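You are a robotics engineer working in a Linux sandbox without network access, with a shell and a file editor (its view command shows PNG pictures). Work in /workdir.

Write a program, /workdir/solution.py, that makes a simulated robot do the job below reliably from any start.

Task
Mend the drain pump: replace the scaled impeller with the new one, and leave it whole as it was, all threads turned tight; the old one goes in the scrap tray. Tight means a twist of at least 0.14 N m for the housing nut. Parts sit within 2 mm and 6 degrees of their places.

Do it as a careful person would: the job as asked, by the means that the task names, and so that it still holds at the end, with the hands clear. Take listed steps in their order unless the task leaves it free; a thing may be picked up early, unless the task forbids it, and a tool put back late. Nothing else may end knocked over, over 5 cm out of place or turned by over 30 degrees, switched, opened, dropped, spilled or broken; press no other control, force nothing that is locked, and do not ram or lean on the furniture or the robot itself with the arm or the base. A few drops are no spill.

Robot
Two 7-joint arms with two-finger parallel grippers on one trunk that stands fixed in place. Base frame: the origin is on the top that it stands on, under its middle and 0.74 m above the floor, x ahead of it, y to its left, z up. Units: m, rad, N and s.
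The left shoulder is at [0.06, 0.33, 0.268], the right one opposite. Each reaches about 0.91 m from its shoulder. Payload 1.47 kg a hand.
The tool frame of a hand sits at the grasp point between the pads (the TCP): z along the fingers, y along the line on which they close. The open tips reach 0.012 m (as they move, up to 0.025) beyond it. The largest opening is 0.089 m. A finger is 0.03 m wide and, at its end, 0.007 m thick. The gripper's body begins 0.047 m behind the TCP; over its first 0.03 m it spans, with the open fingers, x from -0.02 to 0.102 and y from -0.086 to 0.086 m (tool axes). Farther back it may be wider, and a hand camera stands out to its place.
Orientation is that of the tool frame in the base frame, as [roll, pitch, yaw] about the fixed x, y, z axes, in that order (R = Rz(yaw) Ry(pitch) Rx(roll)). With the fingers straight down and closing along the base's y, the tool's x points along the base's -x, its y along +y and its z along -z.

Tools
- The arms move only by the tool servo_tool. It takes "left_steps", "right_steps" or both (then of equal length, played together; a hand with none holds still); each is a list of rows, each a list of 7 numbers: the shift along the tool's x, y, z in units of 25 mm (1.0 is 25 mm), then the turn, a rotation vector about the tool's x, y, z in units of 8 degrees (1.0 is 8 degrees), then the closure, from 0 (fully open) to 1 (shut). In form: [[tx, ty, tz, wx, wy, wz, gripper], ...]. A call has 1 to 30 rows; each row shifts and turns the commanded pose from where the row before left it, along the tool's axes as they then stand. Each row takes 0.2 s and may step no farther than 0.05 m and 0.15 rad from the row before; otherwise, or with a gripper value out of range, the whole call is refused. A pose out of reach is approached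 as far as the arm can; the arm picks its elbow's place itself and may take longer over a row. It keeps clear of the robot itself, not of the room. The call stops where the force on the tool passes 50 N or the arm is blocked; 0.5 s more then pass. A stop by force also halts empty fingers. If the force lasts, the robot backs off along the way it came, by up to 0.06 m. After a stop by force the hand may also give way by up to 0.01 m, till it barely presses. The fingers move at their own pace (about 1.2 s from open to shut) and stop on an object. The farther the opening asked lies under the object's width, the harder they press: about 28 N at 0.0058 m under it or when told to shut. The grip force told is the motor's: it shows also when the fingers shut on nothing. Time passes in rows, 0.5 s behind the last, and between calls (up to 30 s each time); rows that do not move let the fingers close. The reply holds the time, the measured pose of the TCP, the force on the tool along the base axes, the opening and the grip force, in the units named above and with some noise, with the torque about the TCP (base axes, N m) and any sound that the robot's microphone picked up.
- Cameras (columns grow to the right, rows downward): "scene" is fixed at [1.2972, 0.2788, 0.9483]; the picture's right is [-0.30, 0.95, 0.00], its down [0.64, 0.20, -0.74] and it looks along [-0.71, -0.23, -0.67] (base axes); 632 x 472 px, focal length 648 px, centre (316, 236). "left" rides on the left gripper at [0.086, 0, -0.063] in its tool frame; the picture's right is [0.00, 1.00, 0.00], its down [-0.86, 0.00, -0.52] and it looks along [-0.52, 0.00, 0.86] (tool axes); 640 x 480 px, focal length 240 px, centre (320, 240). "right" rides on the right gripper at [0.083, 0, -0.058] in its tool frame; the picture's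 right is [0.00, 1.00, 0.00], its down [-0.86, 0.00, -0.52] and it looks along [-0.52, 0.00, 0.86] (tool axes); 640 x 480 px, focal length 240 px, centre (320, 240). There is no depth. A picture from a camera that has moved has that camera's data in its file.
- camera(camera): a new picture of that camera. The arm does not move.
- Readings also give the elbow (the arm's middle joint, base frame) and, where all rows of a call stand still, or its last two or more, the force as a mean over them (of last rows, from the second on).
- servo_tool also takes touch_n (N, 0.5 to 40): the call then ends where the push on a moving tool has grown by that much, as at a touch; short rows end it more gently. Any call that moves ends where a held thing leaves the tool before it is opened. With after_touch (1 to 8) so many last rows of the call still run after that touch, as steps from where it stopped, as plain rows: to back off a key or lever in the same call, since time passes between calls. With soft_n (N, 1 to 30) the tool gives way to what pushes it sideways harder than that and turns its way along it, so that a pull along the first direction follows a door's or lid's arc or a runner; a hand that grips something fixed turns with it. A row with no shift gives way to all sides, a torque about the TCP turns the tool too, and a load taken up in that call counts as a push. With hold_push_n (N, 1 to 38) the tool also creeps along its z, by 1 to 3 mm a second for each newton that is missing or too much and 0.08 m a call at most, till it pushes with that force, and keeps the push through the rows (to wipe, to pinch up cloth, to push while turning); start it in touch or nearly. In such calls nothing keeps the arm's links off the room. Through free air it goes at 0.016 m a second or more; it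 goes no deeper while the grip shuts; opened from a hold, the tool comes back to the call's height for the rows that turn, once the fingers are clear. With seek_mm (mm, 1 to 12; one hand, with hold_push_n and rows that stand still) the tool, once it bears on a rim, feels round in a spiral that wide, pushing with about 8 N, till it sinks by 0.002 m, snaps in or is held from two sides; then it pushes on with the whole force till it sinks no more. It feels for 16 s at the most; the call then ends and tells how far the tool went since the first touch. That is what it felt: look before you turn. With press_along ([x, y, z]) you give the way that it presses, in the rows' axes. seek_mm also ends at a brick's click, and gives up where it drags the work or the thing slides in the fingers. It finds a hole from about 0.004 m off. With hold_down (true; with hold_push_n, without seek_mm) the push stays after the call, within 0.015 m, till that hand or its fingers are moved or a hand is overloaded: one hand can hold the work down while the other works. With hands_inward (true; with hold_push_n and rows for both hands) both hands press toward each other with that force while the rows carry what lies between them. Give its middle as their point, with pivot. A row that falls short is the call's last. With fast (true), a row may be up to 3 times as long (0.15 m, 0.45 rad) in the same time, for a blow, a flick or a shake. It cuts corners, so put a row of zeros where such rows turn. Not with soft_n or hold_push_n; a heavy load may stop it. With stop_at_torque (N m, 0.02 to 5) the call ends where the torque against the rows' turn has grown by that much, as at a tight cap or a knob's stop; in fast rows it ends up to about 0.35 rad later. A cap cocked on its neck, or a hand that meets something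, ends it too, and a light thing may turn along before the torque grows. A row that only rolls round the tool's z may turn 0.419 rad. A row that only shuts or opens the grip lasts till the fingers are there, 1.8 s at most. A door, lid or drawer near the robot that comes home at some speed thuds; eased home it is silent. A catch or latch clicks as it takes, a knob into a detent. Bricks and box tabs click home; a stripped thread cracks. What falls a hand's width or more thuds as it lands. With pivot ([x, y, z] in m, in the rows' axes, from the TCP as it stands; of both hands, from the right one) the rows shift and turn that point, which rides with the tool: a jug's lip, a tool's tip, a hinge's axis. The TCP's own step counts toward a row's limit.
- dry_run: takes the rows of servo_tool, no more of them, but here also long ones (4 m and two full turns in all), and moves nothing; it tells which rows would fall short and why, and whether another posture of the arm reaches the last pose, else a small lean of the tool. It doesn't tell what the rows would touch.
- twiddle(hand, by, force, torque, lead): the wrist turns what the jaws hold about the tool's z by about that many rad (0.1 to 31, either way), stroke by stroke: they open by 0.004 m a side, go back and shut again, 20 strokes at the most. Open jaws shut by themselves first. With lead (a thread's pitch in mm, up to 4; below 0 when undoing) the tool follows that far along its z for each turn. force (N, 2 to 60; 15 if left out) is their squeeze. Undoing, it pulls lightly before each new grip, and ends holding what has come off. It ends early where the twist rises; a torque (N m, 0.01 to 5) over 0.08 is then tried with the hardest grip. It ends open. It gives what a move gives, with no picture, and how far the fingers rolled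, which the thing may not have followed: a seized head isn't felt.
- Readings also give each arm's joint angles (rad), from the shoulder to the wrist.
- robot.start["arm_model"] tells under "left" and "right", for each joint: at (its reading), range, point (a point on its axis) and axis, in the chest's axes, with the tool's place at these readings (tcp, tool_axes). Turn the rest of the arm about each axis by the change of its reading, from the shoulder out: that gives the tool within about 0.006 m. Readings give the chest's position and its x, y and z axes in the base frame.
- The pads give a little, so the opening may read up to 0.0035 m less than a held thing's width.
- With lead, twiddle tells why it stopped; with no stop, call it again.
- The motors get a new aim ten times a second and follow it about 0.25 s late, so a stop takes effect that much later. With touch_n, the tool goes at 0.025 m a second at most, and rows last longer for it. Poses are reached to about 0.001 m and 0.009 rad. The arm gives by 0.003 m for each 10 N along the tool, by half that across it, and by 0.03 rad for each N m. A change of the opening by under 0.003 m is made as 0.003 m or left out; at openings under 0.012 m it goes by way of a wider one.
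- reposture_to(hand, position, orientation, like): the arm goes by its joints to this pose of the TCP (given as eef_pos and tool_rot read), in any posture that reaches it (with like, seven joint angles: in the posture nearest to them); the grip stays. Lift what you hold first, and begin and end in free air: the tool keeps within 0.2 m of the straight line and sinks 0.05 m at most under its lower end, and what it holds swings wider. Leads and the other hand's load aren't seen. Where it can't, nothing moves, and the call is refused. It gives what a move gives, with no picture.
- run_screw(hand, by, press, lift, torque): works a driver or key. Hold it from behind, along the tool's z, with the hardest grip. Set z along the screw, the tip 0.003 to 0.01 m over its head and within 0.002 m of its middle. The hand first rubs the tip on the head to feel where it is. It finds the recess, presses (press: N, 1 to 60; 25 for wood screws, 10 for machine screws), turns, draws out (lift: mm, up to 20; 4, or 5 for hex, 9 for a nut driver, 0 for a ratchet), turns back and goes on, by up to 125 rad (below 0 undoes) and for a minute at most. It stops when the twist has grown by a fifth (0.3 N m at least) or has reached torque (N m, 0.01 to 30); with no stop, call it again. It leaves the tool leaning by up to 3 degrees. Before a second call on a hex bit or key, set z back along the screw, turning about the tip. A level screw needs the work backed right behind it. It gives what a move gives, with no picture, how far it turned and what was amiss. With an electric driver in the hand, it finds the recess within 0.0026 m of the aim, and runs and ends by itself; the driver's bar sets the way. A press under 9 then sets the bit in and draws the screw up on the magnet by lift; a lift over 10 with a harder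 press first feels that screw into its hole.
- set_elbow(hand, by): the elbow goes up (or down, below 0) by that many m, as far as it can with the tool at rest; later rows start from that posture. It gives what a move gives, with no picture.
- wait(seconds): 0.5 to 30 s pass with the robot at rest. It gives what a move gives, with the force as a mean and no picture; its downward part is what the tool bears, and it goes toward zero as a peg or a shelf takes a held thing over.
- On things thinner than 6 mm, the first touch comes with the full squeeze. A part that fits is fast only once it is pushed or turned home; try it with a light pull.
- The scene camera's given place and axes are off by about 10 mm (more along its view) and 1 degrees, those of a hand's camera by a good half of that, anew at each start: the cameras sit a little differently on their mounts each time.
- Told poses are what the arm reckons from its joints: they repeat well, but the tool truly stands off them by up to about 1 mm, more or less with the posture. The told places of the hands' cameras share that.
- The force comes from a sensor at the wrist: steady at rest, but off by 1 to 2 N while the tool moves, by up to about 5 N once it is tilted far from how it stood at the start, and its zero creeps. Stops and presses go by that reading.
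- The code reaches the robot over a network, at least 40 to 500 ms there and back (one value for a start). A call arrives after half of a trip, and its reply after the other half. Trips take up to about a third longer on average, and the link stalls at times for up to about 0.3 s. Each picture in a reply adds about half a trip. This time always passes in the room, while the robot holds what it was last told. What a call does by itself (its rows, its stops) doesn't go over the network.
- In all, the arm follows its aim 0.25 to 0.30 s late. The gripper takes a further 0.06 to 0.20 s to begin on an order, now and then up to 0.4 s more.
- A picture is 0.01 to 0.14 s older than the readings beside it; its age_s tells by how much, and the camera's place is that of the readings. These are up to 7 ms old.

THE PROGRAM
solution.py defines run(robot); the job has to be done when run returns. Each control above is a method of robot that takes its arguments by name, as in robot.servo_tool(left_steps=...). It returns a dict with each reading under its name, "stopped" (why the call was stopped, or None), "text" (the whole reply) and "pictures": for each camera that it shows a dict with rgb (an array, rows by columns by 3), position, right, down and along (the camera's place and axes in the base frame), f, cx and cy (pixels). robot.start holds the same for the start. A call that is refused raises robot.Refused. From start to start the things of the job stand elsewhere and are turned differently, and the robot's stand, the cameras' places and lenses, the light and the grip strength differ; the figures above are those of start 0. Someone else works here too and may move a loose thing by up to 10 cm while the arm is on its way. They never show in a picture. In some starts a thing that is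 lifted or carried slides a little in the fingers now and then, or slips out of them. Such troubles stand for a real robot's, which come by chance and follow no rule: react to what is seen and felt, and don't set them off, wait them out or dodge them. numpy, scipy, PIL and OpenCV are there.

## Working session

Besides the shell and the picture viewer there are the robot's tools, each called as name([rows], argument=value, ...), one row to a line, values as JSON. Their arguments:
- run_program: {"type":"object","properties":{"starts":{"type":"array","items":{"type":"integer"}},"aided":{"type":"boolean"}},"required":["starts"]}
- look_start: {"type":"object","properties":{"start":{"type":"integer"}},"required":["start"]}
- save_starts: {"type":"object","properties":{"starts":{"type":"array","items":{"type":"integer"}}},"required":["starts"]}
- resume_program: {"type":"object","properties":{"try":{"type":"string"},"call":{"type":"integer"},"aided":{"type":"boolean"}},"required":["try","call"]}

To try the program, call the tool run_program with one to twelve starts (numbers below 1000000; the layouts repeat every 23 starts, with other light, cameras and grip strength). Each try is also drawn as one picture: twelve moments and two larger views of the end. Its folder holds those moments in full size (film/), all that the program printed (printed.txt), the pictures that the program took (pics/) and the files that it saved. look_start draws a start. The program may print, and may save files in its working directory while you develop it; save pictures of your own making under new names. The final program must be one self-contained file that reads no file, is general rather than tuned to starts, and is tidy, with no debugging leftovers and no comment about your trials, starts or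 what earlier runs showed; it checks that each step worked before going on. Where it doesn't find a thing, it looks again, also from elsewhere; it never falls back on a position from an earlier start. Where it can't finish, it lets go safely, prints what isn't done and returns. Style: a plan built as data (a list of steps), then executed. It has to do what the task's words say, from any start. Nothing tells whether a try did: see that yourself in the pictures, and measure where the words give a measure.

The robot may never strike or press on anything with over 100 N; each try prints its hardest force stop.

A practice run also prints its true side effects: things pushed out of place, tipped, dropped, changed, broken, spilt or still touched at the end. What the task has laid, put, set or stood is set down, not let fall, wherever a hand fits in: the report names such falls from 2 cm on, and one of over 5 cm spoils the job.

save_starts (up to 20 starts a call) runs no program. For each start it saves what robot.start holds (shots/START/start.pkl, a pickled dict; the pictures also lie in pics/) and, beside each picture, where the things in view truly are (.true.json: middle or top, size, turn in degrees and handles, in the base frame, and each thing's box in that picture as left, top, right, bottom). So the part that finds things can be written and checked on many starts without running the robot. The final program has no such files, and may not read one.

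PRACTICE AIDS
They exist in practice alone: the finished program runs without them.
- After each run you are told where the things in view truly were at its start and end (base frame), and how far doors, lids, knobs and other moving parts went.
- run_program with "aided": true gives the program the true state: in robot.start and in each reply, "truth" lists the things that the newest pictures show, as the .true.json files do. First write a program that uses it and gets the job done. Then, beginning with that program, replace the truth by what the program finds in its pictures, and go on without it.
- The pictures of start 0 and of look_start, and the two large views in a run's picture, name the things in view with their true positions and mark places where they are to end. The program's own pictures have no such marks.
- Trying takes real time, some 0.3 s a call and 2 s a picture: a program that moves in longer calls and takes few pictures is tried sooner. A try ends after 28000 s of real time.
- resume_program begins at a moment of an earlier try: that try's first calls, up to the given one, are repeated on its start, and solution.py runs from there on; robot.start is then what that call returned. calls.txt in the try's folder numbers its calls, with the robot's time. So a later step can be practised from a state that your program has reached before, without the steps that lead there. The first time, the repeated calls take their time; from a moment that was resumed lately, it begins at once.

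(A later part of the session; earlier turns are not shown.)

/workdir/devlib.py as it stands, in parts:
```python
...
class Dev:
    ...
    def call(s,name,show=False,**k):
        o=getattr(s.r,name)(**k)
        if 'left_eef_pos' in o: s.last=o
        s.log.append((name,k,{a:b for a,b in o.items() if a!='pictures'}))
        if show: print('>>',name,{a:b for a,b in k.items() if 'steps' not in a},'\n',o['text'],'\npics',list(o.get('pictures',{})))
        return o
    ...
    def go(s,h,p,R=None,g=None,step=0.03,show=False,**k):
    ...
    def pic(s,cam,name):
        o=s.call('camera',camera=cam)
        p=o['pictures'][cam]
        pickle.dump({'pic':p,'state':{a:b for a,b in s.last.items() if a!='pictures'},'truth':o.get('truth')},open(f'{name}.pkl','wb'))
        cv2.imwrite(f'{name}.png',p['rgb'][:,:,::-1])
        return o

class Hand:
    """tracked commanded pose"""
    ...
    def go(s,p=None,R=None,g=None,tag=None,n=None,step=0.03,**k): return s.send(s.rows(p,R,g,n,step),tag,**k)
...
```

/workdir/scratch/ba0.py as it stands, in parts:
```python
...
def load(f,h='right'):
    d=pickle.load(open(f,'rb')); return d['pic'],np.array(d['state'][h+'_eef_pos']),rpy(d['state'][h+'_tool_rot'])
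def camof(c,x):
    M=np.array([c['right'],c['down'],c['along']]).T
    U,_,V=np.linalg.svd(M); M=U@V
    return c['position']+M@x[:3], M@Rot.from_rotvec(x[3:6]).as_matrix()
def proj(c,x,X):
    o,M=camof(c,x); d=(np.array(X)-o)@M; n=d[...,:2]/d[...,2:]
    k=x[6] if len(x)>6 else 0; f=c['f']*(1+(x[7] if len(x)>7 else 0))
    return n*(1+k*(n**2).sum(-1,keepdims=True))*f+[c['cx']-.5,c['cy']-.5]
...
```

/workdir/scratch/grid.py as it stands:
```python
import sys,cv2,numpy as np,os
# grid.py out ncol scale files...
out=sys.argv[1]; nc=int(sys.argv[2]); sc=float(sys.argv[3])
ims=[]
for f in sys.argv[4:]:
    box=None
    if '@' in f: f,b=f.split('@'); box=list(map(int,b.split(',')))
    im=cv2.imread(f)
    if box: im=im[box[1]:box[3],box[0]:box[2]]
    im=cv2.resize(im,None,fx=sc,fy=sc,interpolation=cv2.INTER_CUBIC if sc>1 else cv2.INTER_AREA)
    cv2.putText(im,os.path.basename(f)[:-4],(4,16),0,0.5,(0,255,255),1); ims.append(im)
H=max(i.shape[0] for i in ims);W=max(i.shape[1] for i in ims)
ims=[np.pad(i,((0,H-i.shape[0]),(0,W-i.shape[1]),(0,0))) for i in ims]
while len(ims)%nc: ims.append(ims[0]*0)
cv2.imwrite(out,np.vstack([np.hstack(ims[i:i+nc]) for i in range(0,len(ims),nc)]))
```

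View /workdir/scratch/m0.png

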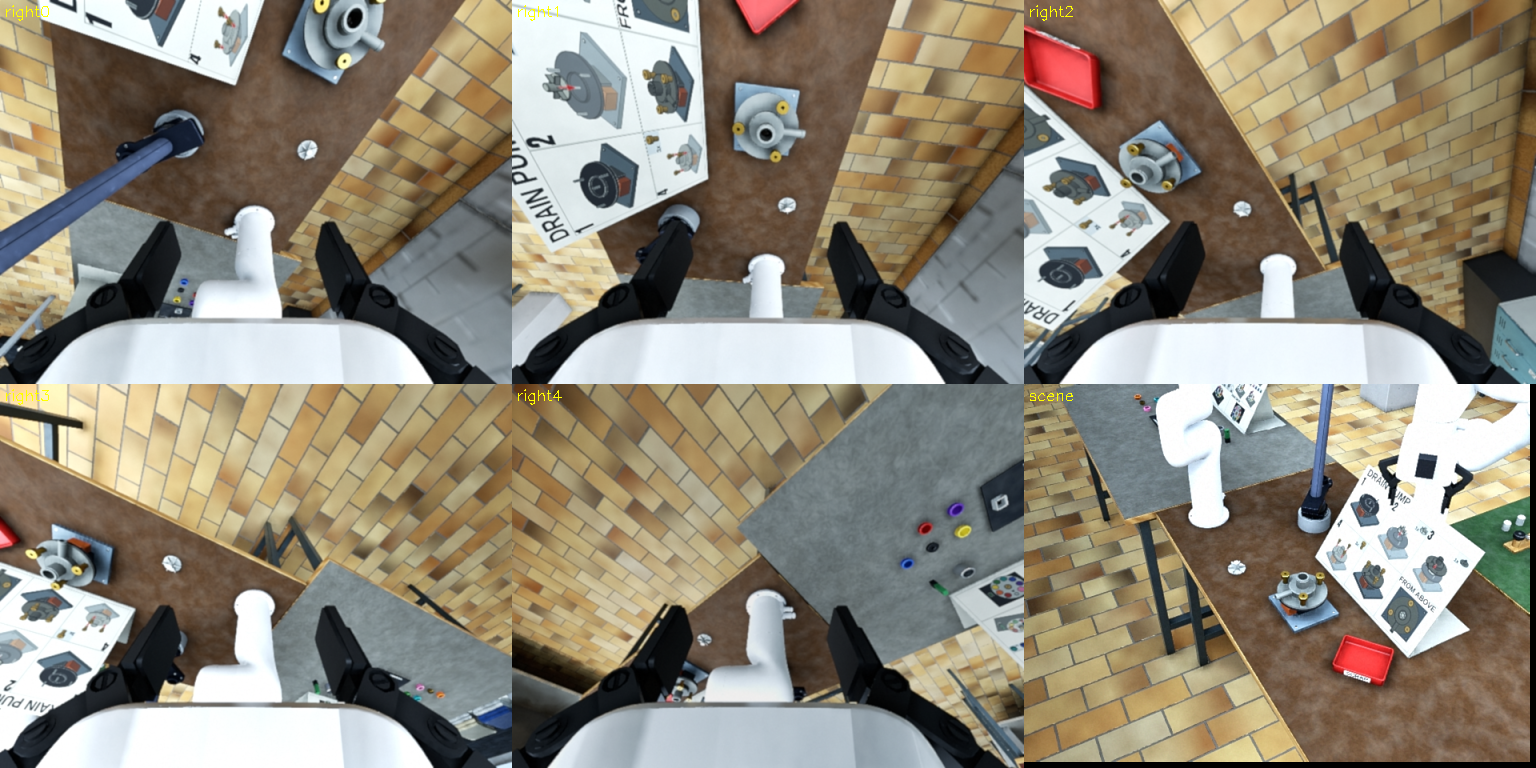

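View /workdir/start0/pics/000_scene.png

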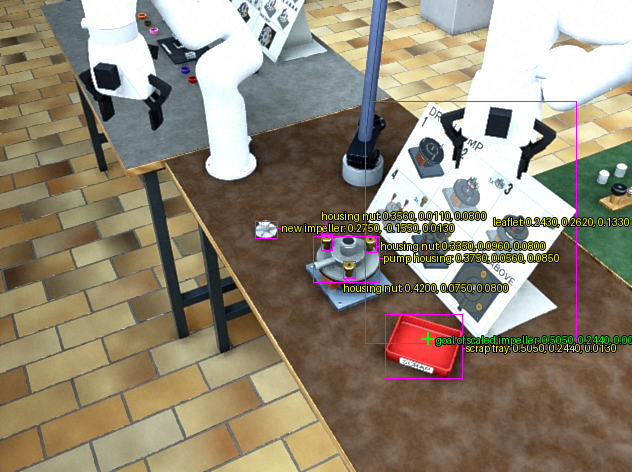

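```bash
cd /workdir && cat > scratch/leaf.py <<'E'
import sys; sys.path.insert(0,'/workdir/scratch')
from ba0 import *
x0=np.load('scratch/x0.npy')
ims={k:load(f'runs/015_start0/right{k}.pkl')[0] for k in range(4)}
# model: centre (0.243,0.262), yaw 45; local u along (cos45,sin45), v along (-sin45,cos45)
c=np.array([0.243,0.262]); u=np.array([1,1])/2**.5; v=np.array([-1,1])/2**.5
def P(a,b,z): return np.r_[c+a*u+b*v,z]
for k,im in ims.items():
    o=im['rgb'][:,:,::-1].copy(); o=cv2.resize(o,None,fx=2,fy=2)
    for vb,col in ((0.0965,(0,0,255)),(0.05,(0,255,0)),(0.0,(255,0,0))):
        pts=np.array([P(-.21,-.0965,0),P(.21,-.0965,0),P(.21,vb,.265),P(-.21,vb,.265)])
        seg=np.concatenate([np.linspace(pts[i],pts[(i+1)%4],30) for i in range(4)])
        oo,M=camof(im,x0); ok=((seg-oo)@M)[:,2]>0.02
        uv=proj(im,x0,seg[ok])*2+.5
        for p in uv: 
            if abs(p).max()<5000: cv2.circle(o,tuple(map(int,p)),2,col,-1)
    cv2.imwrite(f'scratch/l{k}.png',o)
E
python scratch/leaf.py && python scratch/grid.py scratch/m0.png 2 0.6 scratch/l{0,1,2,3}.png
```

```text
(no output)
```

View /workdir/scratch/m0.png

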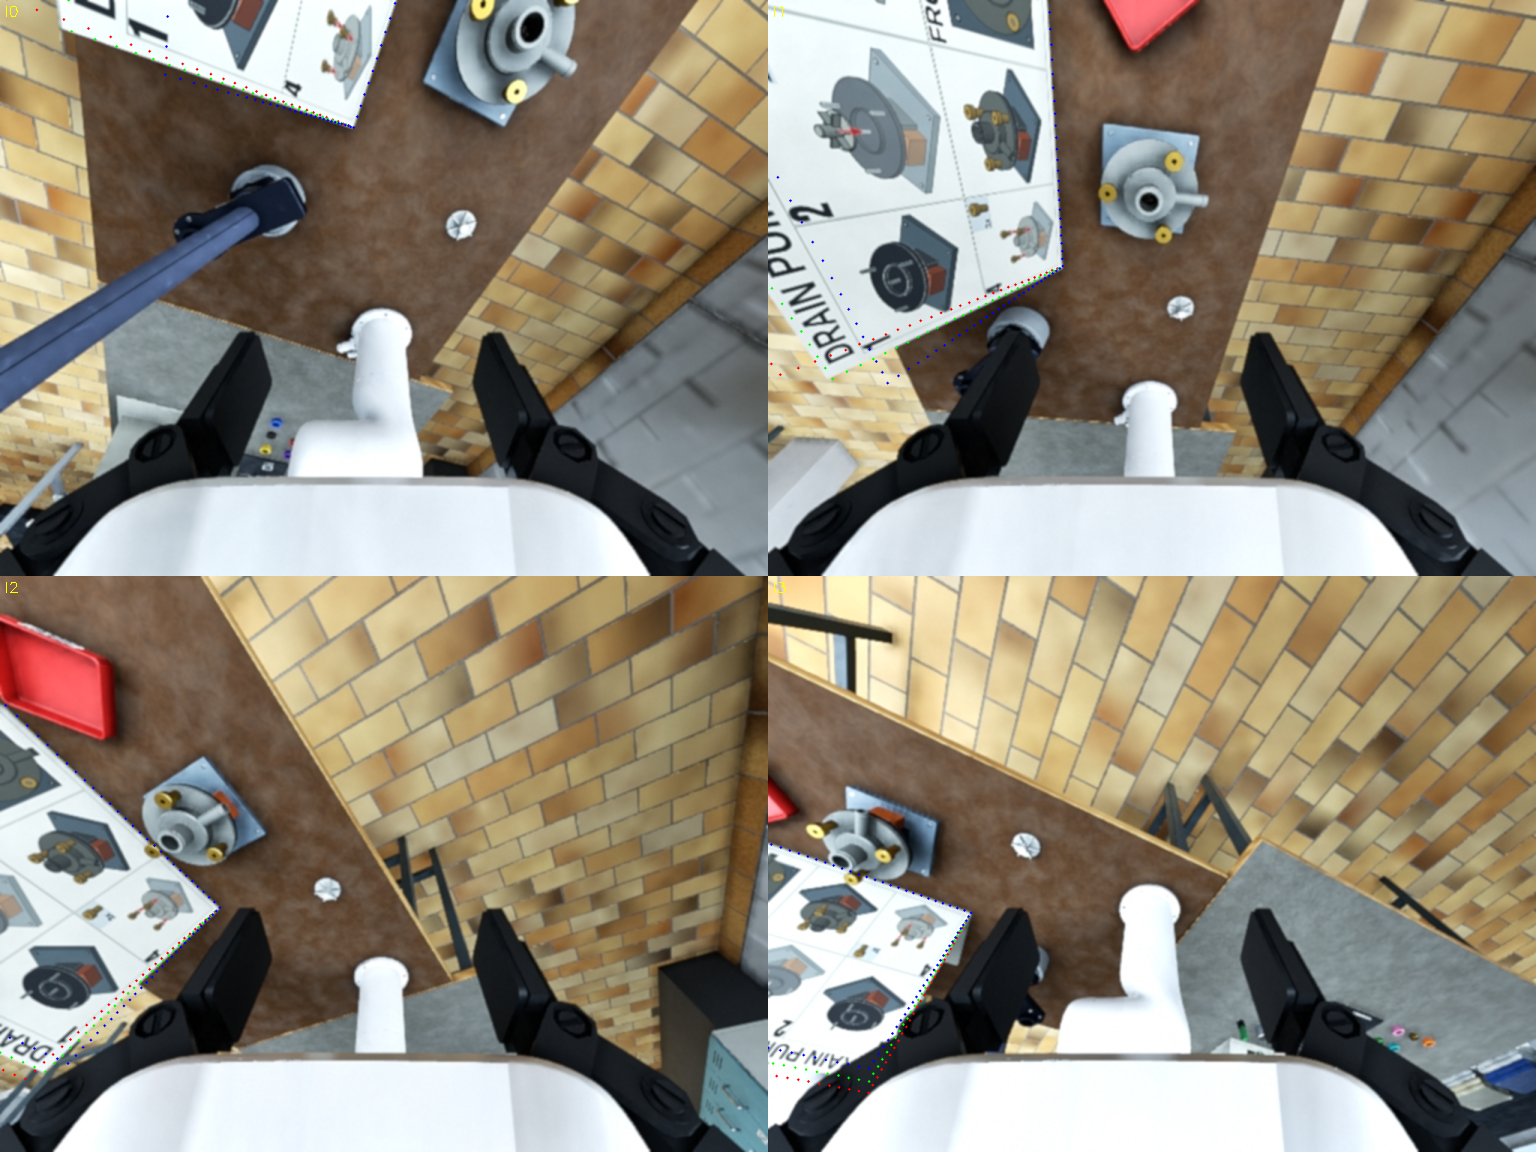

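```bash
cd /workdir && cat > solution.py <<'E'
import sys,re,time; sys.path.insert(0,'/workdir'); sys.path.insert(0,'/workdir/scratch')
from devlib import *; from kin import Arm
def run(robot):
    t0=time.time(); print('wall start',time.strftime('%X'))
    d=Dev(robot); HH={h:Hand(d,h,0.) for h in('left','right')}
    pickle.dump(robot.start,open('start.pkl','wb'))
    A={h:Arm(robot.start['arm_model'][h],np.array(robot.start['chest position'])) for h in HH}
    def post(h,q):
        P,_,p,R=A[h].fk(q); t=d.last['time_s']
        try:
            o=d.call('reposture_to',hand=h,position=p[0].tolist(),orientation=Rot.from_matrix(R[0]).as_euler('xyz').tolist(),like=list(q))
            if o['stopped'] or np.abs(np.array(o[h+'_joint angles'])-q).max()>0.1: print(h,q,'->',o[h+'_joint angles'],o[h+'_eef_pos'],'%.1f'%(o['time_s']-t),o['stopped'])
            return True
        except robot.Refused as e: print(h,q,'refused',e)
    for h,H in HH.items(): H.go([*H.p[:2],0.40])
    near=lambda az,q7=0:[az,-0.5,0,2.0,0,1.64,q7]; far=lambda az,q7=0:[az,0.1,0,1.5,0,1.54,q7]
    park=[-2.2,0,1.3,1.6,0,1.54,0]
    for h in ('left','right'):
        for k,q in enumerate((near(1.2),far(0.9),far(0.2),far(-0.6),near(-1.5),park)):
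            if post(h,q) and k<5: d.pic(h,f'{h}{k}')
    print('wall end',time.strftime('%X'),d.last['time_s'])
E
```

```text
(no output)
```

run_program(starts=[0,2,7,8], aided=true)

```text
start 0: the program ran to its end; ended at 33 s after 24 calls; force stops 0; side effects: none; picture: runs/016_start0/film.png
truly, at the start (base frame, m): new impeller middle [0.275, -0.155, 0.013], turned -63.0 degrees; pump housing middle [0.375, 0.056, 0.085], turned 45.0 degrees; housing nut middle [0.335, 0.096, 0.08], turned 45.0 degrees; housing nut middle [0.356, 0.011, 0.08], turned 45.0 degrees; housing nut middle [0.42, 0.075, 0.08], turned 45.0 degrees; scrap tray top [0.505, 0.244, 0.004], turned 84.0 degrees; leaflet middle [0.243, 0.262, 0.133], turned 45.0 degrees; scrap tray middle [0.505, 0.244, 0.013], turned 84.0 degrees
truly, at the end (base frame, m): new impeller middle [0.275, -0.155, 0.013], turned -63.0 degrees; pump housing middle [0.375, 0.056, 0.085], turned 45.0 degrees; housing nut middle [0.335, 0.096, 0.08], turned 45.0 degrees; housing nut middle [0.356, 0.011, 0.08], turned 45.0 degrees; housing nut middle [0.42, 0.075, 0.08], turned 45.0 degrees; scrap tray top [0.505, 0.244, 0.004], turned 84.0 degrees
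wall start 21:11:38
left [-2.2, 0, 1.3, 1.6, 0, 1.54, 0] -> [-1.984, 0.003, 1.086, 1.597, -0.002, 1.541, 0.003] [0.3544, 0.7009, 0.3819] 2.3 None
right [-0.6, 0.1, 0, 1.5, 0, 1.54, 0] -> [-0.438, 0.098, -0.176, 1.504, 0.019, 1.536, -0.017] [0.4738, -0.6143, 0.3751] 1.9 None
right [-2.2, 0, 1.3, 1.6, 0, 1.54, 0] -> [-2.061, 0.0, 1.161, 1.6, 0.0, 1.539, 0.002] [0.3542, -0.7008, 0.3814] 3.1 None
wall end 21:12:01 33.0

start 2: the program ran to its end; ended at 35 s after 24 calls; force stops 0; side effects: none; picture: runs/016_start2/film.png
truly, at the start (base frame, m): new impeller middle [0.251, -0.063, 0.013], turned -160.0 degrees; pump housing middle [0.375, 0.056, 0.085], turned 45.0 degrees; housing nut middle [0.335, 0.096, 0.08], turned 45.0 degrees; housing nut middle [0.356, 0.011, 0.08], turned 45.0 degrees; housing nut middle [0.42, 0.075, 0.08], turned 45.0 degrees; scrap tray top [0.513, 0.172, 0.004], turned -57.0 degrees; leaflet middle [0.226, 0.243, 0.133], turned 47.0 degrees; scrap tray middle [0.513, 0.172, 0.013], turned -57.0 degrees
truly, at the end (base frame, m): new impeller middle [0.251, -0.063, 0.013], turned -160.0 degrees; pump housing middle [0.375, 0.056, 0.085], turned 45.0 degrees; housing nut middle [0.335, 0.096, 0.08], turned 45.0 degrees; housing nut middle [0.356, 0.011, 0.08], turned 45.0 degrees; housing nut middle [0.42, 0.075, 0.08], turned 45.0 degrees; scrap tray top [0.513, 0.172, 0.004], turned -57.0 degrees
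wall start 21:11:39
left [-2.2, 0, 1.3, 1.6, 0, 1.54, 0] -> [-2.039, 0.009, 1.145, 1.595, -0.009, 1.543, 0.009] [0.3543, 0.7014, 0.3814] 3.3 None
right [0.2, 0.1, 0, 1.5, 0, 1.54, 0] -> [0.33, 0.105, -0.136, 1.496, 0.012, 1.543, -0.007] [0.5527, -0.2292, 0.3751] 2.7 None
right [-2.2, 0, 1.3, 1.6, 0, 1.54, 0] -> [-2.079, 0.003, 1.183, 1.599, -0.005, 1.539, 0.009] [0.355, -0.7012, 0.3819] 2.7 None
wall end 21:12:04 35.1

start 7: the program ran to its end; ended at 37 s after 24 calls; force stops 0; side effects: none; picture: runs/016_start7/film.png
truly, at the start (base frame, m): new impeller middle [0.131, -0.035, 0.013], turned 166.0 degrees; pump housing middle [0.375, 0.056, 0.085], turned 45.0 degrees; housing nut middle [0.335, 0.096, 0.08], turned 45.0 degrees; housing nut middle [0.356, 0.011, 0.08], turned 45.0 degrees; housing nut middle [0.42, 0.075, 0.08], turned 45.0 degrees; scrap tray top [0.616, 0.235, 0.004], turned 80.0 degrees; leaflet middle [0.257, 0.26, 0.133], turned 56.0 degrees; scrap tray middle [0.616, 0.235, 0.013], turned 80.0 degrees
truly, at the end (base frame, m): new impeller middle [0.131, -0.035, 0.013], turned 166.0 degrees; pump housing middle [0.375, 0.056, 0.085], turned 45.0 degrees; housing nut middle [0.335, 0.096, 0.08], turned 45.0 degrees; housing nut middle [0.356, 0.011, 0.08], turned 45.0 degrees; housing nut middle [0.42, 0.075, 0.08], turned 45.0 degrees; scrap tray top [0.616, 0.235, 0.004], turned 80.0 degrees
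wall start 21:11:39
left [-0.6, 0.1, 0, 1.5, 0, 1.54, 0] -> [-0.504, 0.099, -0.103, 1.499, 0.014, 1.543, -0.005] [0.4744, 0.6132, 0.3752] 2.3 None
right [-2.2, 0, 1.3, 1.6, 0, 1.54, 0] -> [-2.026, 0.009, 1.131, 1.595, -0.007, 1.545, 0.007] [0.3543, -0.7012, 0.3815] 2.7 None
wall end 21:12:05 37.3

start 8: the program ran to its end; ended at 30 s after 23 calls; force stops 0; side effects: none; picture: runs/016_start8/film.png
truly, at the start (base frame, m): new impeller middle [0.013, 0.495, 0.013], turned -70.0 degrees; pump housing middle [0.124, 0.145, 0.085], turned -90.0 degrees; housing nut middle [0.181, 0.145, 0.08], turned -90.0 degrees; housing nut middle [0.106, 0.19, 0.08], turned -90.0 degrees; housing nut middle [0.106, 0.1, 0.08], turned -90.0 degrees; scrap tray top [0.202, -0.112, 0.004], turned -85.0 degrees; leaflet middle [0.489, 0.16, 0.133], turned -84.0 degrees
truly, at the end (base frame, m): new impeller middle [0.013, 0.495, 0.013], turned -70.0 degrees; pump housing middle [0.124, 0.145, 0.085], turned -90.0 degrees; housing nut middle [0.181, 0.145, 0.08], turned -90.0 degrees; housing nut middle [0.106, 0.19, 0.08], turned -90.0 degrees; housing nut middle [0.106, 0.1, 0.08], turned -90.0 degrees; scrap tray top [0.202, -0.112, 0.004], turned -85.0 degrees
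wall start 21:11:38
left [0.9, 0.1, 0, 1.5, 0, 1.54, 0] refused it found no way there; nothing moved
left [-2.2, 0, 1.3, 1.6, 0, 1.54, 0] -> [-2.009, 0.0, 1.108, 1.6, 0.002, 1.539, -0.005] [0.3548, 0.7008, 0.3818] 2.3 None
right [-2.2, 0, 1.3, 1.6, 0, 1.54, 0] -> [-2.025, -0.009, 1.117, 1.606, 0.009, 1.536, -0.005] [0.3542, -0.7008, 0.3817] 3.1 None
wall end 21:12:03 30.2
```

run_program(starts=[1,3,4,5,6,9,10,11,12,13,14,15], aided=true)

```text
start 1: the program ran to its end; ended at 28 s after 22 calls; force stops 0; side effects: none; picture: runs/017_start1/film.png
truly, at the start (base frame, m): new impeller middle [0.167, -0.082, 0.013], turned -46.0 degrees; pump housing middle [0.176, 0.205, 0.085], turned 90.0 degrees; housing nut middle [0.119, 0.205, 0.08], turned 90.0 degrees; housing nut middle [0.194, 0.16, 0.08], turned 90.0 degrees; housing nut middle [0.194, 0.25, 0.08], turned 90.0 degrees; scaled impeller middle [0.17, 0.205, 0.073], turned 90.0 degrees; scrap tray top [0.141, 0.539, 0.004], turned 128.0 degrees; scrap tray middle [0.141, 0.539, 0.013], turned 128.0 degrees
truly, at the end (base frame, m): new impeller middle [0.167, -0.082, 0.013], turned -46.0 degrees; pump housing middle [0.176, 0.205, 0.085], turned 90.0 degrees; housing nut middle [0.119, 0.205, 0.08], turned 90.0 degrees; housing nut middle [0.194, 0.16, 0.08], turned 90.0 degrees; housing nut middle [0.194, 0.25, 0.08], turned 90.0 degrees; scaled impeller middle [0.17, 0.205, 0.073], turned 90.0 degrees; scrap tray top [0.141, 0.539, 0.004], turned 128.0 degrees
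wall start 21:13:10
left [1.2, -0.5, 0, 2.0, 0, 1.64, 0] refused it found no way there; nothing moved
left [0.9, 0.1, 0, 1.5, 0, 1.54, 0] refused it found no way there; nothing moved
left [0.2, 0.1, 0, 1.5, 0, 1.54, 0] -> [0.04, 0.105, 0.175, 1.496, -0.019, 1.546, 0.014] [0.5522, 0.2298, 0.375] 4.1 None
left [-2.2, 0, 1.3, 1.6, 0, 1.54, 0] -> [-2.042, 0.002, 1.145, 1.599, -0.005, 1.543, 0.005] [0.3542, 0.7006, 0.382] 2.6 None
right [-2.2, 0, 1.3, 1.6, 0, 1.54, 0] -> [-2.028, -0.002, 1.124, 1.6, 0.003, 1.541, 0.0] [0.3535, -0.7011, 0.3819] 3.4 None
wall end 21:13:31 28.2

start 3: the program ran to its end; ended at 33 s after 23 calls; force stops 0; side effects: none; picture: runs/017_start3/film.png
truly, at the start (base frame, m): new impeller middle [0.083, -0.114, 0.013], turned -89.0 degrees; pump housing middle [0.076, 0.155, 0.085], turned 90.0 degrees; housing nut middle [0.019, 0.155, 0.08], turned 90.0 degrees; housing nut middle [0.094, 0.11, 0.08], turned 90.0 degrees; housing nut middle [0.094, 0.2, 0.08], turned 90.0 degrees
truly, at the end (base frame, m): new impeller middle [0.083, -0.114, 0.013], turned -89.0 degrees; pump housing middle [0.076, 0.155, 0.085], turned 90.0 degrees; housing nut middle [0.019, 0.155, 0.08], turned 90.0 degrees; housing nut middle [0.094, 0.11, 0.08], turned 90.0 degrees; housing nut middle [0.094, 0.2, 0.08], turned 90.0 degrees; scrap tray top [0.05, 0.522, 0.004], turned 110.0 degrees
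wall start 21:12:49
left [0.9, 0.1, 0, 1.5, 0, 1.54, 0] refused it found no way there; nothing moved
right [-2.2, 0, 1.3, 1.6, 0, 1.54, 0] -> [-1.979, 0.002, 1.082, 1.6, -0.007, 1.539, 0.003] [0.3541, -0.7015, 0.3815] 3.3 None
wall end 21:13:16 32.8

start 4: the program ran to its end; ended at 32 s after 24 calls; force stops 0; side effects: none; picture: runs/017_start4/film.png
truly, at the start (base frame, m): new impeller middle [0.125, -0.571, 0.013], turned -20.0 degrees; pump housing middle [0.076, -0.145, 0.085], turned 90.0 degrees; housing nut middle [0.019, -0.145, 0.08], turned 90.0 degrees; housing nut middle [0.094, -0.19, 0.08], turned 90.0 degrees; housing nut middle [0.094, -0.1, 0.08], turned 90.0 degrees; scrap tray top [0.128, 0.12, 0.004], turned 107.0 degrees
truly, at the end (base frame, m): new impeller middle [0.125, -0.571, 0.013], turned -20.0 degrees; pump housing middle [0.076, -0.145, 0.085], turned 90.0 degrees; housing nut middle [0.019, -0.145, 0.08], turned 90.0 degrees; housing nut middle [0.094, -0.19, 0.08], turned 90.0 degrees; housing nut middle [0.094, -0.1, 0.08], turned 90.0 degrees; scrap tray top [0.128, 0.12, 0.004], turned 107.0 degrees
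wall start 21:12:38
left [-2.2, 0, 1.3, 1.6, 0, 1.54, 0] -> [-2.072, 0.005, 1.175, 1.597, -0.002, 1.543, 0.003] [0.3543, 0.7009, 0.3818] 3.2 None
right [-2.2, 0, 1.3, 1.6, 0, 1.54, 0] -> [-1.983, -0.005, 1.082, 1.604, 0.002, 1.538, 0.0] [0.3553, -0.6999, 0.3818] 2.4 None
wall end 21:13:04 32.2

start 5: the program ran to its end; ended at 38 s after 22 calls; force stops 0; side effects: none; picture: runs/017_start5/film.png
truly, at the start (base frame, m): pump housing middle [0.076, 0.155, 0.085], turned 90.0 degrees; housing nut middle [0.019, 0.155, 0.08], turned 90.0 degrees; housing nut middle [0.094, 0.11, 0.08], turned 90.0 degrees; housing nut middle [0.094, 0.2, 0.08], turned 90.0 degrees; scaled impeller middle [0.07, 0.155, 0.073], turned 90.0 degrees; scrap tray top [0.148, 0.494, 0.004], turned 117.0 degrees; scrap tray middle [0.148, 0.494, 0.013], turned 117.0 degrees
truly, at the end (base frame, m): new impeller middle [0.083, -0.21, 0.013], turned -78.0 degrees; pump housing middle [0.076, 0.155, 0.085], turned 90.0 degrees; housing nut middle [0.019, 0.155, 0.08], turned 90.0 degrees; housing nut middle [0.094, 0.11, 0.08], turned 90.0 degrees; housing nut middle [0.094, 0.2, 0.08], turned 90.0 degrees; scaled impeller middle [0.07, 0.155, 0.073], turned 90.0 degrees; scrap tray top [0.148, 0.494, 0.004], turned 117.0 degrees
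wall start 21:13:06
left [1.2, -0.5, 0, 2.0, 0, 1.64, 0] refused it found no way there; nothing moved
left [0.9, 0.1, 0, 1.5, 0, 1.54, 0] refused it found no way there; nothing moved
left [-0.6, 0.1, 0, 1.5, 0, 1.54, 0] -> [-0.501, 0.105, -0.112, 1.497, 0.017, 1.543, -0.012] [0.4741, 0.6147, 0.3744] 2.9 None
left [-2.2, 0, 1.3, 1.6, 0, 1.54, 0] -> [-1.997, 0.016, 1.107, 1.592, -0.012, 1.546, 0.01] [0.3552, 0.7006, 0.3813] 3.2 None
right [-2.2, 0, 1.3, 1.6, 0, 1.54, 0] -> [-2.08, -0.005, 1.178, 1.602, 0.002, 1.539, 0.002] [0.3543, -0.7007, 0.382] 4.2 None
wall end 21:13:32 37.7

start 6: the program ran to its end; ended at 39 s after 23 calls; force stops 0; side effects: none; picture: runs/017_start6/film.png
truly, at the start (base frame, m): new impeller middle [0.211, -0.172, 0.013], turned -145.0 degrees; pump housing middle [0.176, 0.155, 0.085], turned 90.0 degrees; housing nut middle [0.119, 0.155, 0.08], turned 90.0 degrees; housing nut middle [0.194, 0.11, 0.08], turned 90.0 degrees; housing nut middle [0.194, 0.2, 0.08], turned 90.0 degrees; scrap tray top [0.035, 0.167, 0.004], turned 90.0 degrees
truly, at the end (base frame, m): new impeller middle [0.211, -0.172, 0.013], turned -145.0 degrees; pump housing middle [0.176, 0.155, 0.085], turned 90.0 degrees; housing nut middle [0.119, 0.155, 0.08], turned 90.0 degrees; housing nut middle [0.194, 0.11, 0.08], turned 90.0 degrees; housing nut middle [0.194, 0.2, 0.08], turned 90.0 degrees; scrap tray top [0.035, 0.167, 0.004], turned 90.0 degrees
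wall start 21:12:39
left [0.9, 0.1, 0, 1.5, 0, 1.54, 0] refused it found no way there; nothing moved
left [0.2, 0.1, 0, 1.5, 0, 1.54, 0] -> [0.33, 0.106, -0.14, 1.491, 0.012, 1.548, -0.009] [0.5528, 0.23, 0.3756] 3.5 None
left [-2.2, 0, 1.3, 1.6, 0, 1.54, 0] -> [-2.1, 0.003, 1.201, 1.597, 0.0, 1.543, 0.003] [0.3544, 0.7005, 0.3818] 3.2 None
right [0.2, 0.1, 0, 1.5, 0, 1.54, 0] -> [0.3, 0.105, -0.112, 1.492, 0.012, 1.546, -0.01] [0.553, -0.2311, 0.3757] 2.7 None
right [-2.2, 0, 1.3, 1.6, 0, 1.54, 0] -> [-2.005, 0.0, 1.103, 1.6, 0.002, 1.539, 0.0] [0.3539, -0.7014, 0.3817] 3.9 None
wall end 21:13:08 38.5

start 9: the program ran to its end; ended at 35 s after 22 calls; force stops 0; side effects: none; picture: runs/017_start9/film.png
truly, at the start (base frame, m): new impeller middle [0.171, -0.243, 0.013], turned 7.0 degrees; pump housing middle [0.126, 0.105, 0.085], turned 90.0 degrees; housing nut middle [0.069, 0.105, 0.08], turned 90.0 degrees; housing nut middle [0.144, 0.06, 0.08], turned 90.0 degrees; housing nut middle [0.144, 0.15, 0.08], turned 90.0 degrees; scrap tray top [0.185, 0.457, 0.004], turned 53.0 degrees; scrap tray middle [0.185, 0.457, 0.013], turned 53.0 degrees
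truly, at the end (base frame, m): new impeller middle [0.171, -0.243, 0.013], turned 7.0 degrees; pump housing middle [0.126, 0.105, 0.085], turned 90.0 degrees; housing nut middle [0.069, 0.105, 0.08], turned 90.0 degrees; housing nut middle [0.144, 0.06, 0.08], turned 90.0 degrees; housing nut middle [0.144, 0.15, 0.08], turned 90.0 degrees; scrap tray top [0.185, 0.457, 0.004], turned 53.0 degrees
wall start 21:13:06
left [1.2, -0.5, 0, 2.0, 0, 1.64, 0] refused it found no way there; nothing moved
left [0.9, 0.1, 0, 1.5, 0, 1.54, 0] refused it found no way there; nothing moved
left [-2.2, 0, 1.3, 1.6, 0, 1.54, 0] -> [-2.079, 0.0, 1.178, 1.6, 0.0, 1.541, 0.005] [0.3543, 0.7009, 0.3817] 3.6 None
right [-2.2, 0, 1.3, 1.6, 0, 1.54, 0] -> [-1.984, -0.01, 1.077, 1.606, 0.009, 1.534, -0.01] [0.354, -0.7011, 0.3818] 3.6 None
wall end 21:13:31 35.1

start 10: the program ran to its end; ended at 34 s after 24 calls; force stops 0; side effects: none; picture: runs/017_start10/film.png
truly, at the start (base frame, m): new impeller middle [0.081, -0.119, 0.013], turned 38.0 degrees; pump housing middle [0.375, 0.056, 0.085], turned 45.0 degrees; housing nut middle [0.335, 0.096, 0.08], turned 45.0 degrees; housing nut middle [0.356, 0.011, 0.08], turned 45.0 degrees; housing nut middle [0.42, 0.075, 0.08], turned 45.0 degrees; scrap tray top [0.529, 0.383, 0.004], turned 19.0 degrees; leaflet middle [0.213, 0.232, 0.133], turned 45.0 degrees; scrap tray middle [0.529, 0.383, 0.013], turned 19.0 degrees
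truly, at the end (base frame, m): new impeller middle [0.081, -0.119, 0.013], turned 38.0 degrees; pump housing middle [0.375, 0.056, 0.085], turned 45.0 degrees; housing nut middle [0.335, 0.096, 0.08], turned 45.0 degrees; housing nut middle [0.356, 0.011, 0.08], turned 45.0 degrees; housing nut middle [0.42, 0.075, 0.08], turned 45.0 degrees; scrap tray top [0.529, 0.383, 0.004], turned 19.0 degrees
wall start 21:12:40
left [-2.2, 0, 1.3, 1.6, 0, 1.54, 0] -> [-2.023, 0.0, 1.122, 1.6, -0.003, 1.539, 0.005] [0.3538, 0.7015, 0.3812] 3.1 None
right [0.2, 0.1, 0, 1.5, 0, 1.54, 0] -> [0.319, 0.099, -0.129, 1.501, 0.012, 1.543, -0.014] [0.5518, -0.2315, 0.3756] 1.7 None
right [-2.2, 0, 1.3, 1.6, 0, 1.54, 0] -> [-1.979, 0.0, 1.079, 1.6, -0.002, 1.541, 0.005] [0.354, -0.7008, 0.382] 3.1 None
wall end 21:13:08 33.8

start 11: the program ran to its end; ended at 32 s after 22 calls; force stops 0; side effects: none; picture: runs/017_start11/film.png
truly, at the start (base frame, m): pump housing middle [0.176, 0.155, 0.085], turned 90.0 degrees; housing nut middle [0.119, 0.155, 0.08], turned 90.0 degrees; housing nut middle [0.194, 0.11, 0.08], turned 90.0 degrees; housing nut middle [0.194, 0.2, 0.08], turned 90.0 degrees; scrap tray top [0.256, 0.464, 0.004], turned 74.0 degrees; scrap tray middle [0.256, 0.464, 0.013], turned 74.0 degrees
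truly, at the end (base frame, m): new impeller middle [0.157, -0.15, 0.013], turned 9.0 degrees; pump housing middle [0.176, 0.155, 0.085], turned 90.0 degrees; housing nut middle [0.119, 0.155, 0.08], turned 90.0 degrees; housing nut middle [0.194, 0.11, 0.08], turned 90.0 degrees; housing nut middle [0.194, 0.2, 0.08], turned 90.0 degrees; scrap tray top [0.256, 0.464, 0.004], turned 74.0 degrees
wall start 21:12:55
left [0.9, 0.1, 0, 1.5, 0, 1.54, 0] refused it found no way there; nothing moved
left [0.2, 0.1, 0, 1.5, 0, 1.54, 0] refused it found no way there; nothing moved
left [-2.2, 0, 1.3, 1.6, 0, 1.54, 0] -> [-1.979, 0.007, 1.084, 1.593, -0.005, 1.543, 0.0] [0.3552, 0.7013, 0.3823] 2.8 None
wall end 21:13:20 31.9

start 12: the program ran to its end; ended at 32 s after 24 calls; force stops 0; side effects: none; picture: runs/017_start12/film.png
truly, at the start (base frame, m): new impeller middle [0.162, -0.173, 0.013], turned 114.0 degrees; pump housing middle [0.176, -0.045, 0.085], turned 90.0 degrees; housing nut middle [0.119, -0.045, 0.08], turned 90.0 degrees; housing nut middle [0.194, -0.09, 0.08], turned 90.0 degrees; housing nut middle [0.194, 0.0, 0.08], turned 90.0 degrees; scaled impeller middle [0.17, -0.045, 0.073], turned 90.0 degrees; scrap tray top [0.215, 0.189, 0.004], turned 58.0 degrees; scrap tray middle [0.215, 0.189, 0.013], turned 58.0 degrees
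truly, at the end (base frame, m): new impeller middle [0.162, -0.173, 0.013], turned 114.0 degrees; pump housing middle [0.176, -0.045, 0.085], turned 90.0 degrees; housing nut middle [0.119, -0.045, 0.08], turned 90.0 degrees; housing nut middle [0.194, -0.09, 0.08], turned 90.0 degrees; housing nut middle [0.194, 0.0, 0.08], turned 90.0 degrees; scaled impeller middle [0.17, -0.045, 0.073], turned 90.0 degrees; scrap tray top [0.215, 0.189, 0.004], turned 58.0 degrees
wall start 21:12:50
left [-2.2, 0, 1.3, 1.6, 0, 1.54, 0] -> [-2.059, 0.003, 1.162, 1.599, -0.002, 1.539, 0.002] [0.3555, 0.701, 0.3819] 2.5 None
right [-2.2, 0, 1.3, 1.6, 0, 1.54, 0] -> [-2.051, -0.003, 1.15, 1.602, 0.0, 1.538, -0.003] [0.3544, -0.7008, 0.3814] 2.4 None
wall end 21:13:17 31.9

start 13: the program ran to its end; ended at 45 s after 24 calls; force stops 0; side effects: none; picture: runs/017_start13/film.png
truly, at the start (base frame, m): new impeller middle [0.191, -0.014, 0.013], turned -115.0 degrees; pump housing middle [0.124, -0.155, 0.085], turned -90.0 degrees; housing nut middle [0.181, -0.155, 0.08], turned -90.0 degrees; housing nut middle [0.106, -0.11, 0.08], turned -90.0 degrees; housing nut middle [0.106, -0.2, 0.08], turned -90.0 degrees; scrap tray top [0.2, -0.428, 0.004], turned -85.0 degrees; leaflet middle [0.445, -0.285, 0.133], turned -110.0 degrees; scrap tray middle [0.2, -0.428, 0.013], turned -85.0 degrees
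truly, at the end (base frame, m): new impeller middle [0.191, -0.014, 0.013], turned -115.0 degrees; pump housing middle [0.124, -0.155, 0.085], turned -90.0 degrees; housing nut middle [0.181, -0.155, 0.08], turned -90.0 degrees; housing nut middle [0.106, -0.11, 0.08], turned -90.0 degrees; housing nut middle [0.106, -0.2, 0.08], turned -90.0 degrees; scrap tray top [0.2, -0.428, 0.004], turned -85.0 degrees
wall start 21:13:06
left [-2.2, 0, 1.3, 1.6, 0, 1.54, 0] -> [-2.061, -0.009, 1.154, 1.606, 0.007, 1.536, -0.003] [0.3536, 0.7013, 0.3816] 4.0 None
right [0.2, 0.1, 0, 1.5, 0, 1.54, 0] -> [0.347, 0.101, -0.159, 1.497, 0.016, 1.545, -0.01] [0.552, -0.2294, 0.376] 3.4 None
right [-2.2, 0, 1.3, 1.6, 0, 1.54, 0] -> [-2.056, -0.002, 1.154, 1.6, 0.002, 1.539, 0.002] [0.3539, -0.701, 0.3818] 4.0 None
wall end 21:13:36 45.0

start 14: the program ran to its end; ended at 37 s after 24 calls; force stops 0; side effects: none; picture: runs/017_start14/film.png
truly, at the start (base frame, m): new impeller middle [0.223, -0.217, 0.013], turned 156.0 degrees; pump housing middle [0.126, -0.095, 0.085], turned 90.0 degrees; housing nut middle [0.069, -0.095, 0.08], turned 90.0 degrees; housing nut middle [0.144, -0.14, 0.08], turned 90.0 degrees; housing nut middle [0.144, -0.05, 0.08], turned 90.0 degrees; scrap tray top [0.232, 0.152, 0.004], turned 78.0 degrees; scrap tray middle [0.232, 0.152, 0.013], turned 78.0 degrees
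truly, at the end (base frame, m): new impeller middle [0.223, -0.217, 0.013], turned 156.0 degrees; pump housing middle [0.126, -0.095, 0.085], turned 90.0 degrees; housing nut middle [0.069, -0.095, 0.08], turned 90.0 degrees; housing nut middle [0.144, -0.14, 0.08], turned 90.0 degrees; housing nut middle [0.144, -0.05, 0.08], turned 90.0 degrees; scrap tray top [0.232, 0.152, 0.004], turned 78.0 degrees
wall start 21:12:37
left [-2.2, 0, 1.3, 1.6, 0, 1.54, 0] -> [-1.977, 0.002, 1.079, 1.599, -0.003, 1.541, 0.0] [0.3543, 0.7011, 0.3819] 3.3 None
right [0.2, 0.1, 0, 1.5, 0, 1.54, 0] -> [0.319, 0.105, -0.124, 1.496, 0.012, 1.545, -0.009] [0.5523, -0.2283, 0.375] 2.6 None
right [-2.2, 0, 1.3, 1.6, 0, 1.54, 0] -> [-1.984, -0.002, 1.082, 1.602, 0.005, 1.538, -0.002] [0.3543, -0.701, 0.3814] 3.3 None
wall end 21:13:04 36.9

start 15: the program ran to its end; ended at 39 s after 24 calls; force stops 0; side effects: none; picture: runs/017_start15/film.png
truly, at the start (base frame, m): new impeller middle [0.165, 0.138, 0.013], turned -116.0 degrees; pump housing middle [0.124, -0.155, 0.085], turned -90.0 degrees; housing nut middle [0.181, -0.155, 0.08], turned -90.0 degrees; housing nut middle [0.106, -0.11, 0.08], turned -90.0 degrees; housing nut middle [0.106, -0.2, 0.08], turned -90.0 degrees; scrap tray top [0.188, -0.489, 0.004], turned -74.0 degrees; leaflet middle [0.465, -0.15, 0.133], turned -99.0 degrees; scrap tray middle [0.188, -0.489, 0.013], turned -74.0 degrees
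truly, at the end (base frame, m): new impeller middle [0.165, 0.138, 0.013], turned -116.0 degrees; pump housing middle [0.124, -0.155, 0.085], turned -90.0 degrees; housing nut middle [0.181, -0.155, 0.08], turned -90.0 degrees; housing nut middle [0.106, -0.11, 0.08], turned -90.0 degrees; housing nut middle [0.106, -0.2, 0.08], turned -90.0 degrees; scrap tray top [0.188, -0.489, 0.004], turned -74.0 degrees
wall start 21:12:52
left [-2.2, 0, 1.3, 1.6, 0, 1.54, 0] -> [-2.056, 0.0, 1.155, 1.599, 0.0, 1.541, 0.0] [0.3538, 0.7008, 0.382] 3.6 None
wall end 21:13:21 38.8
```

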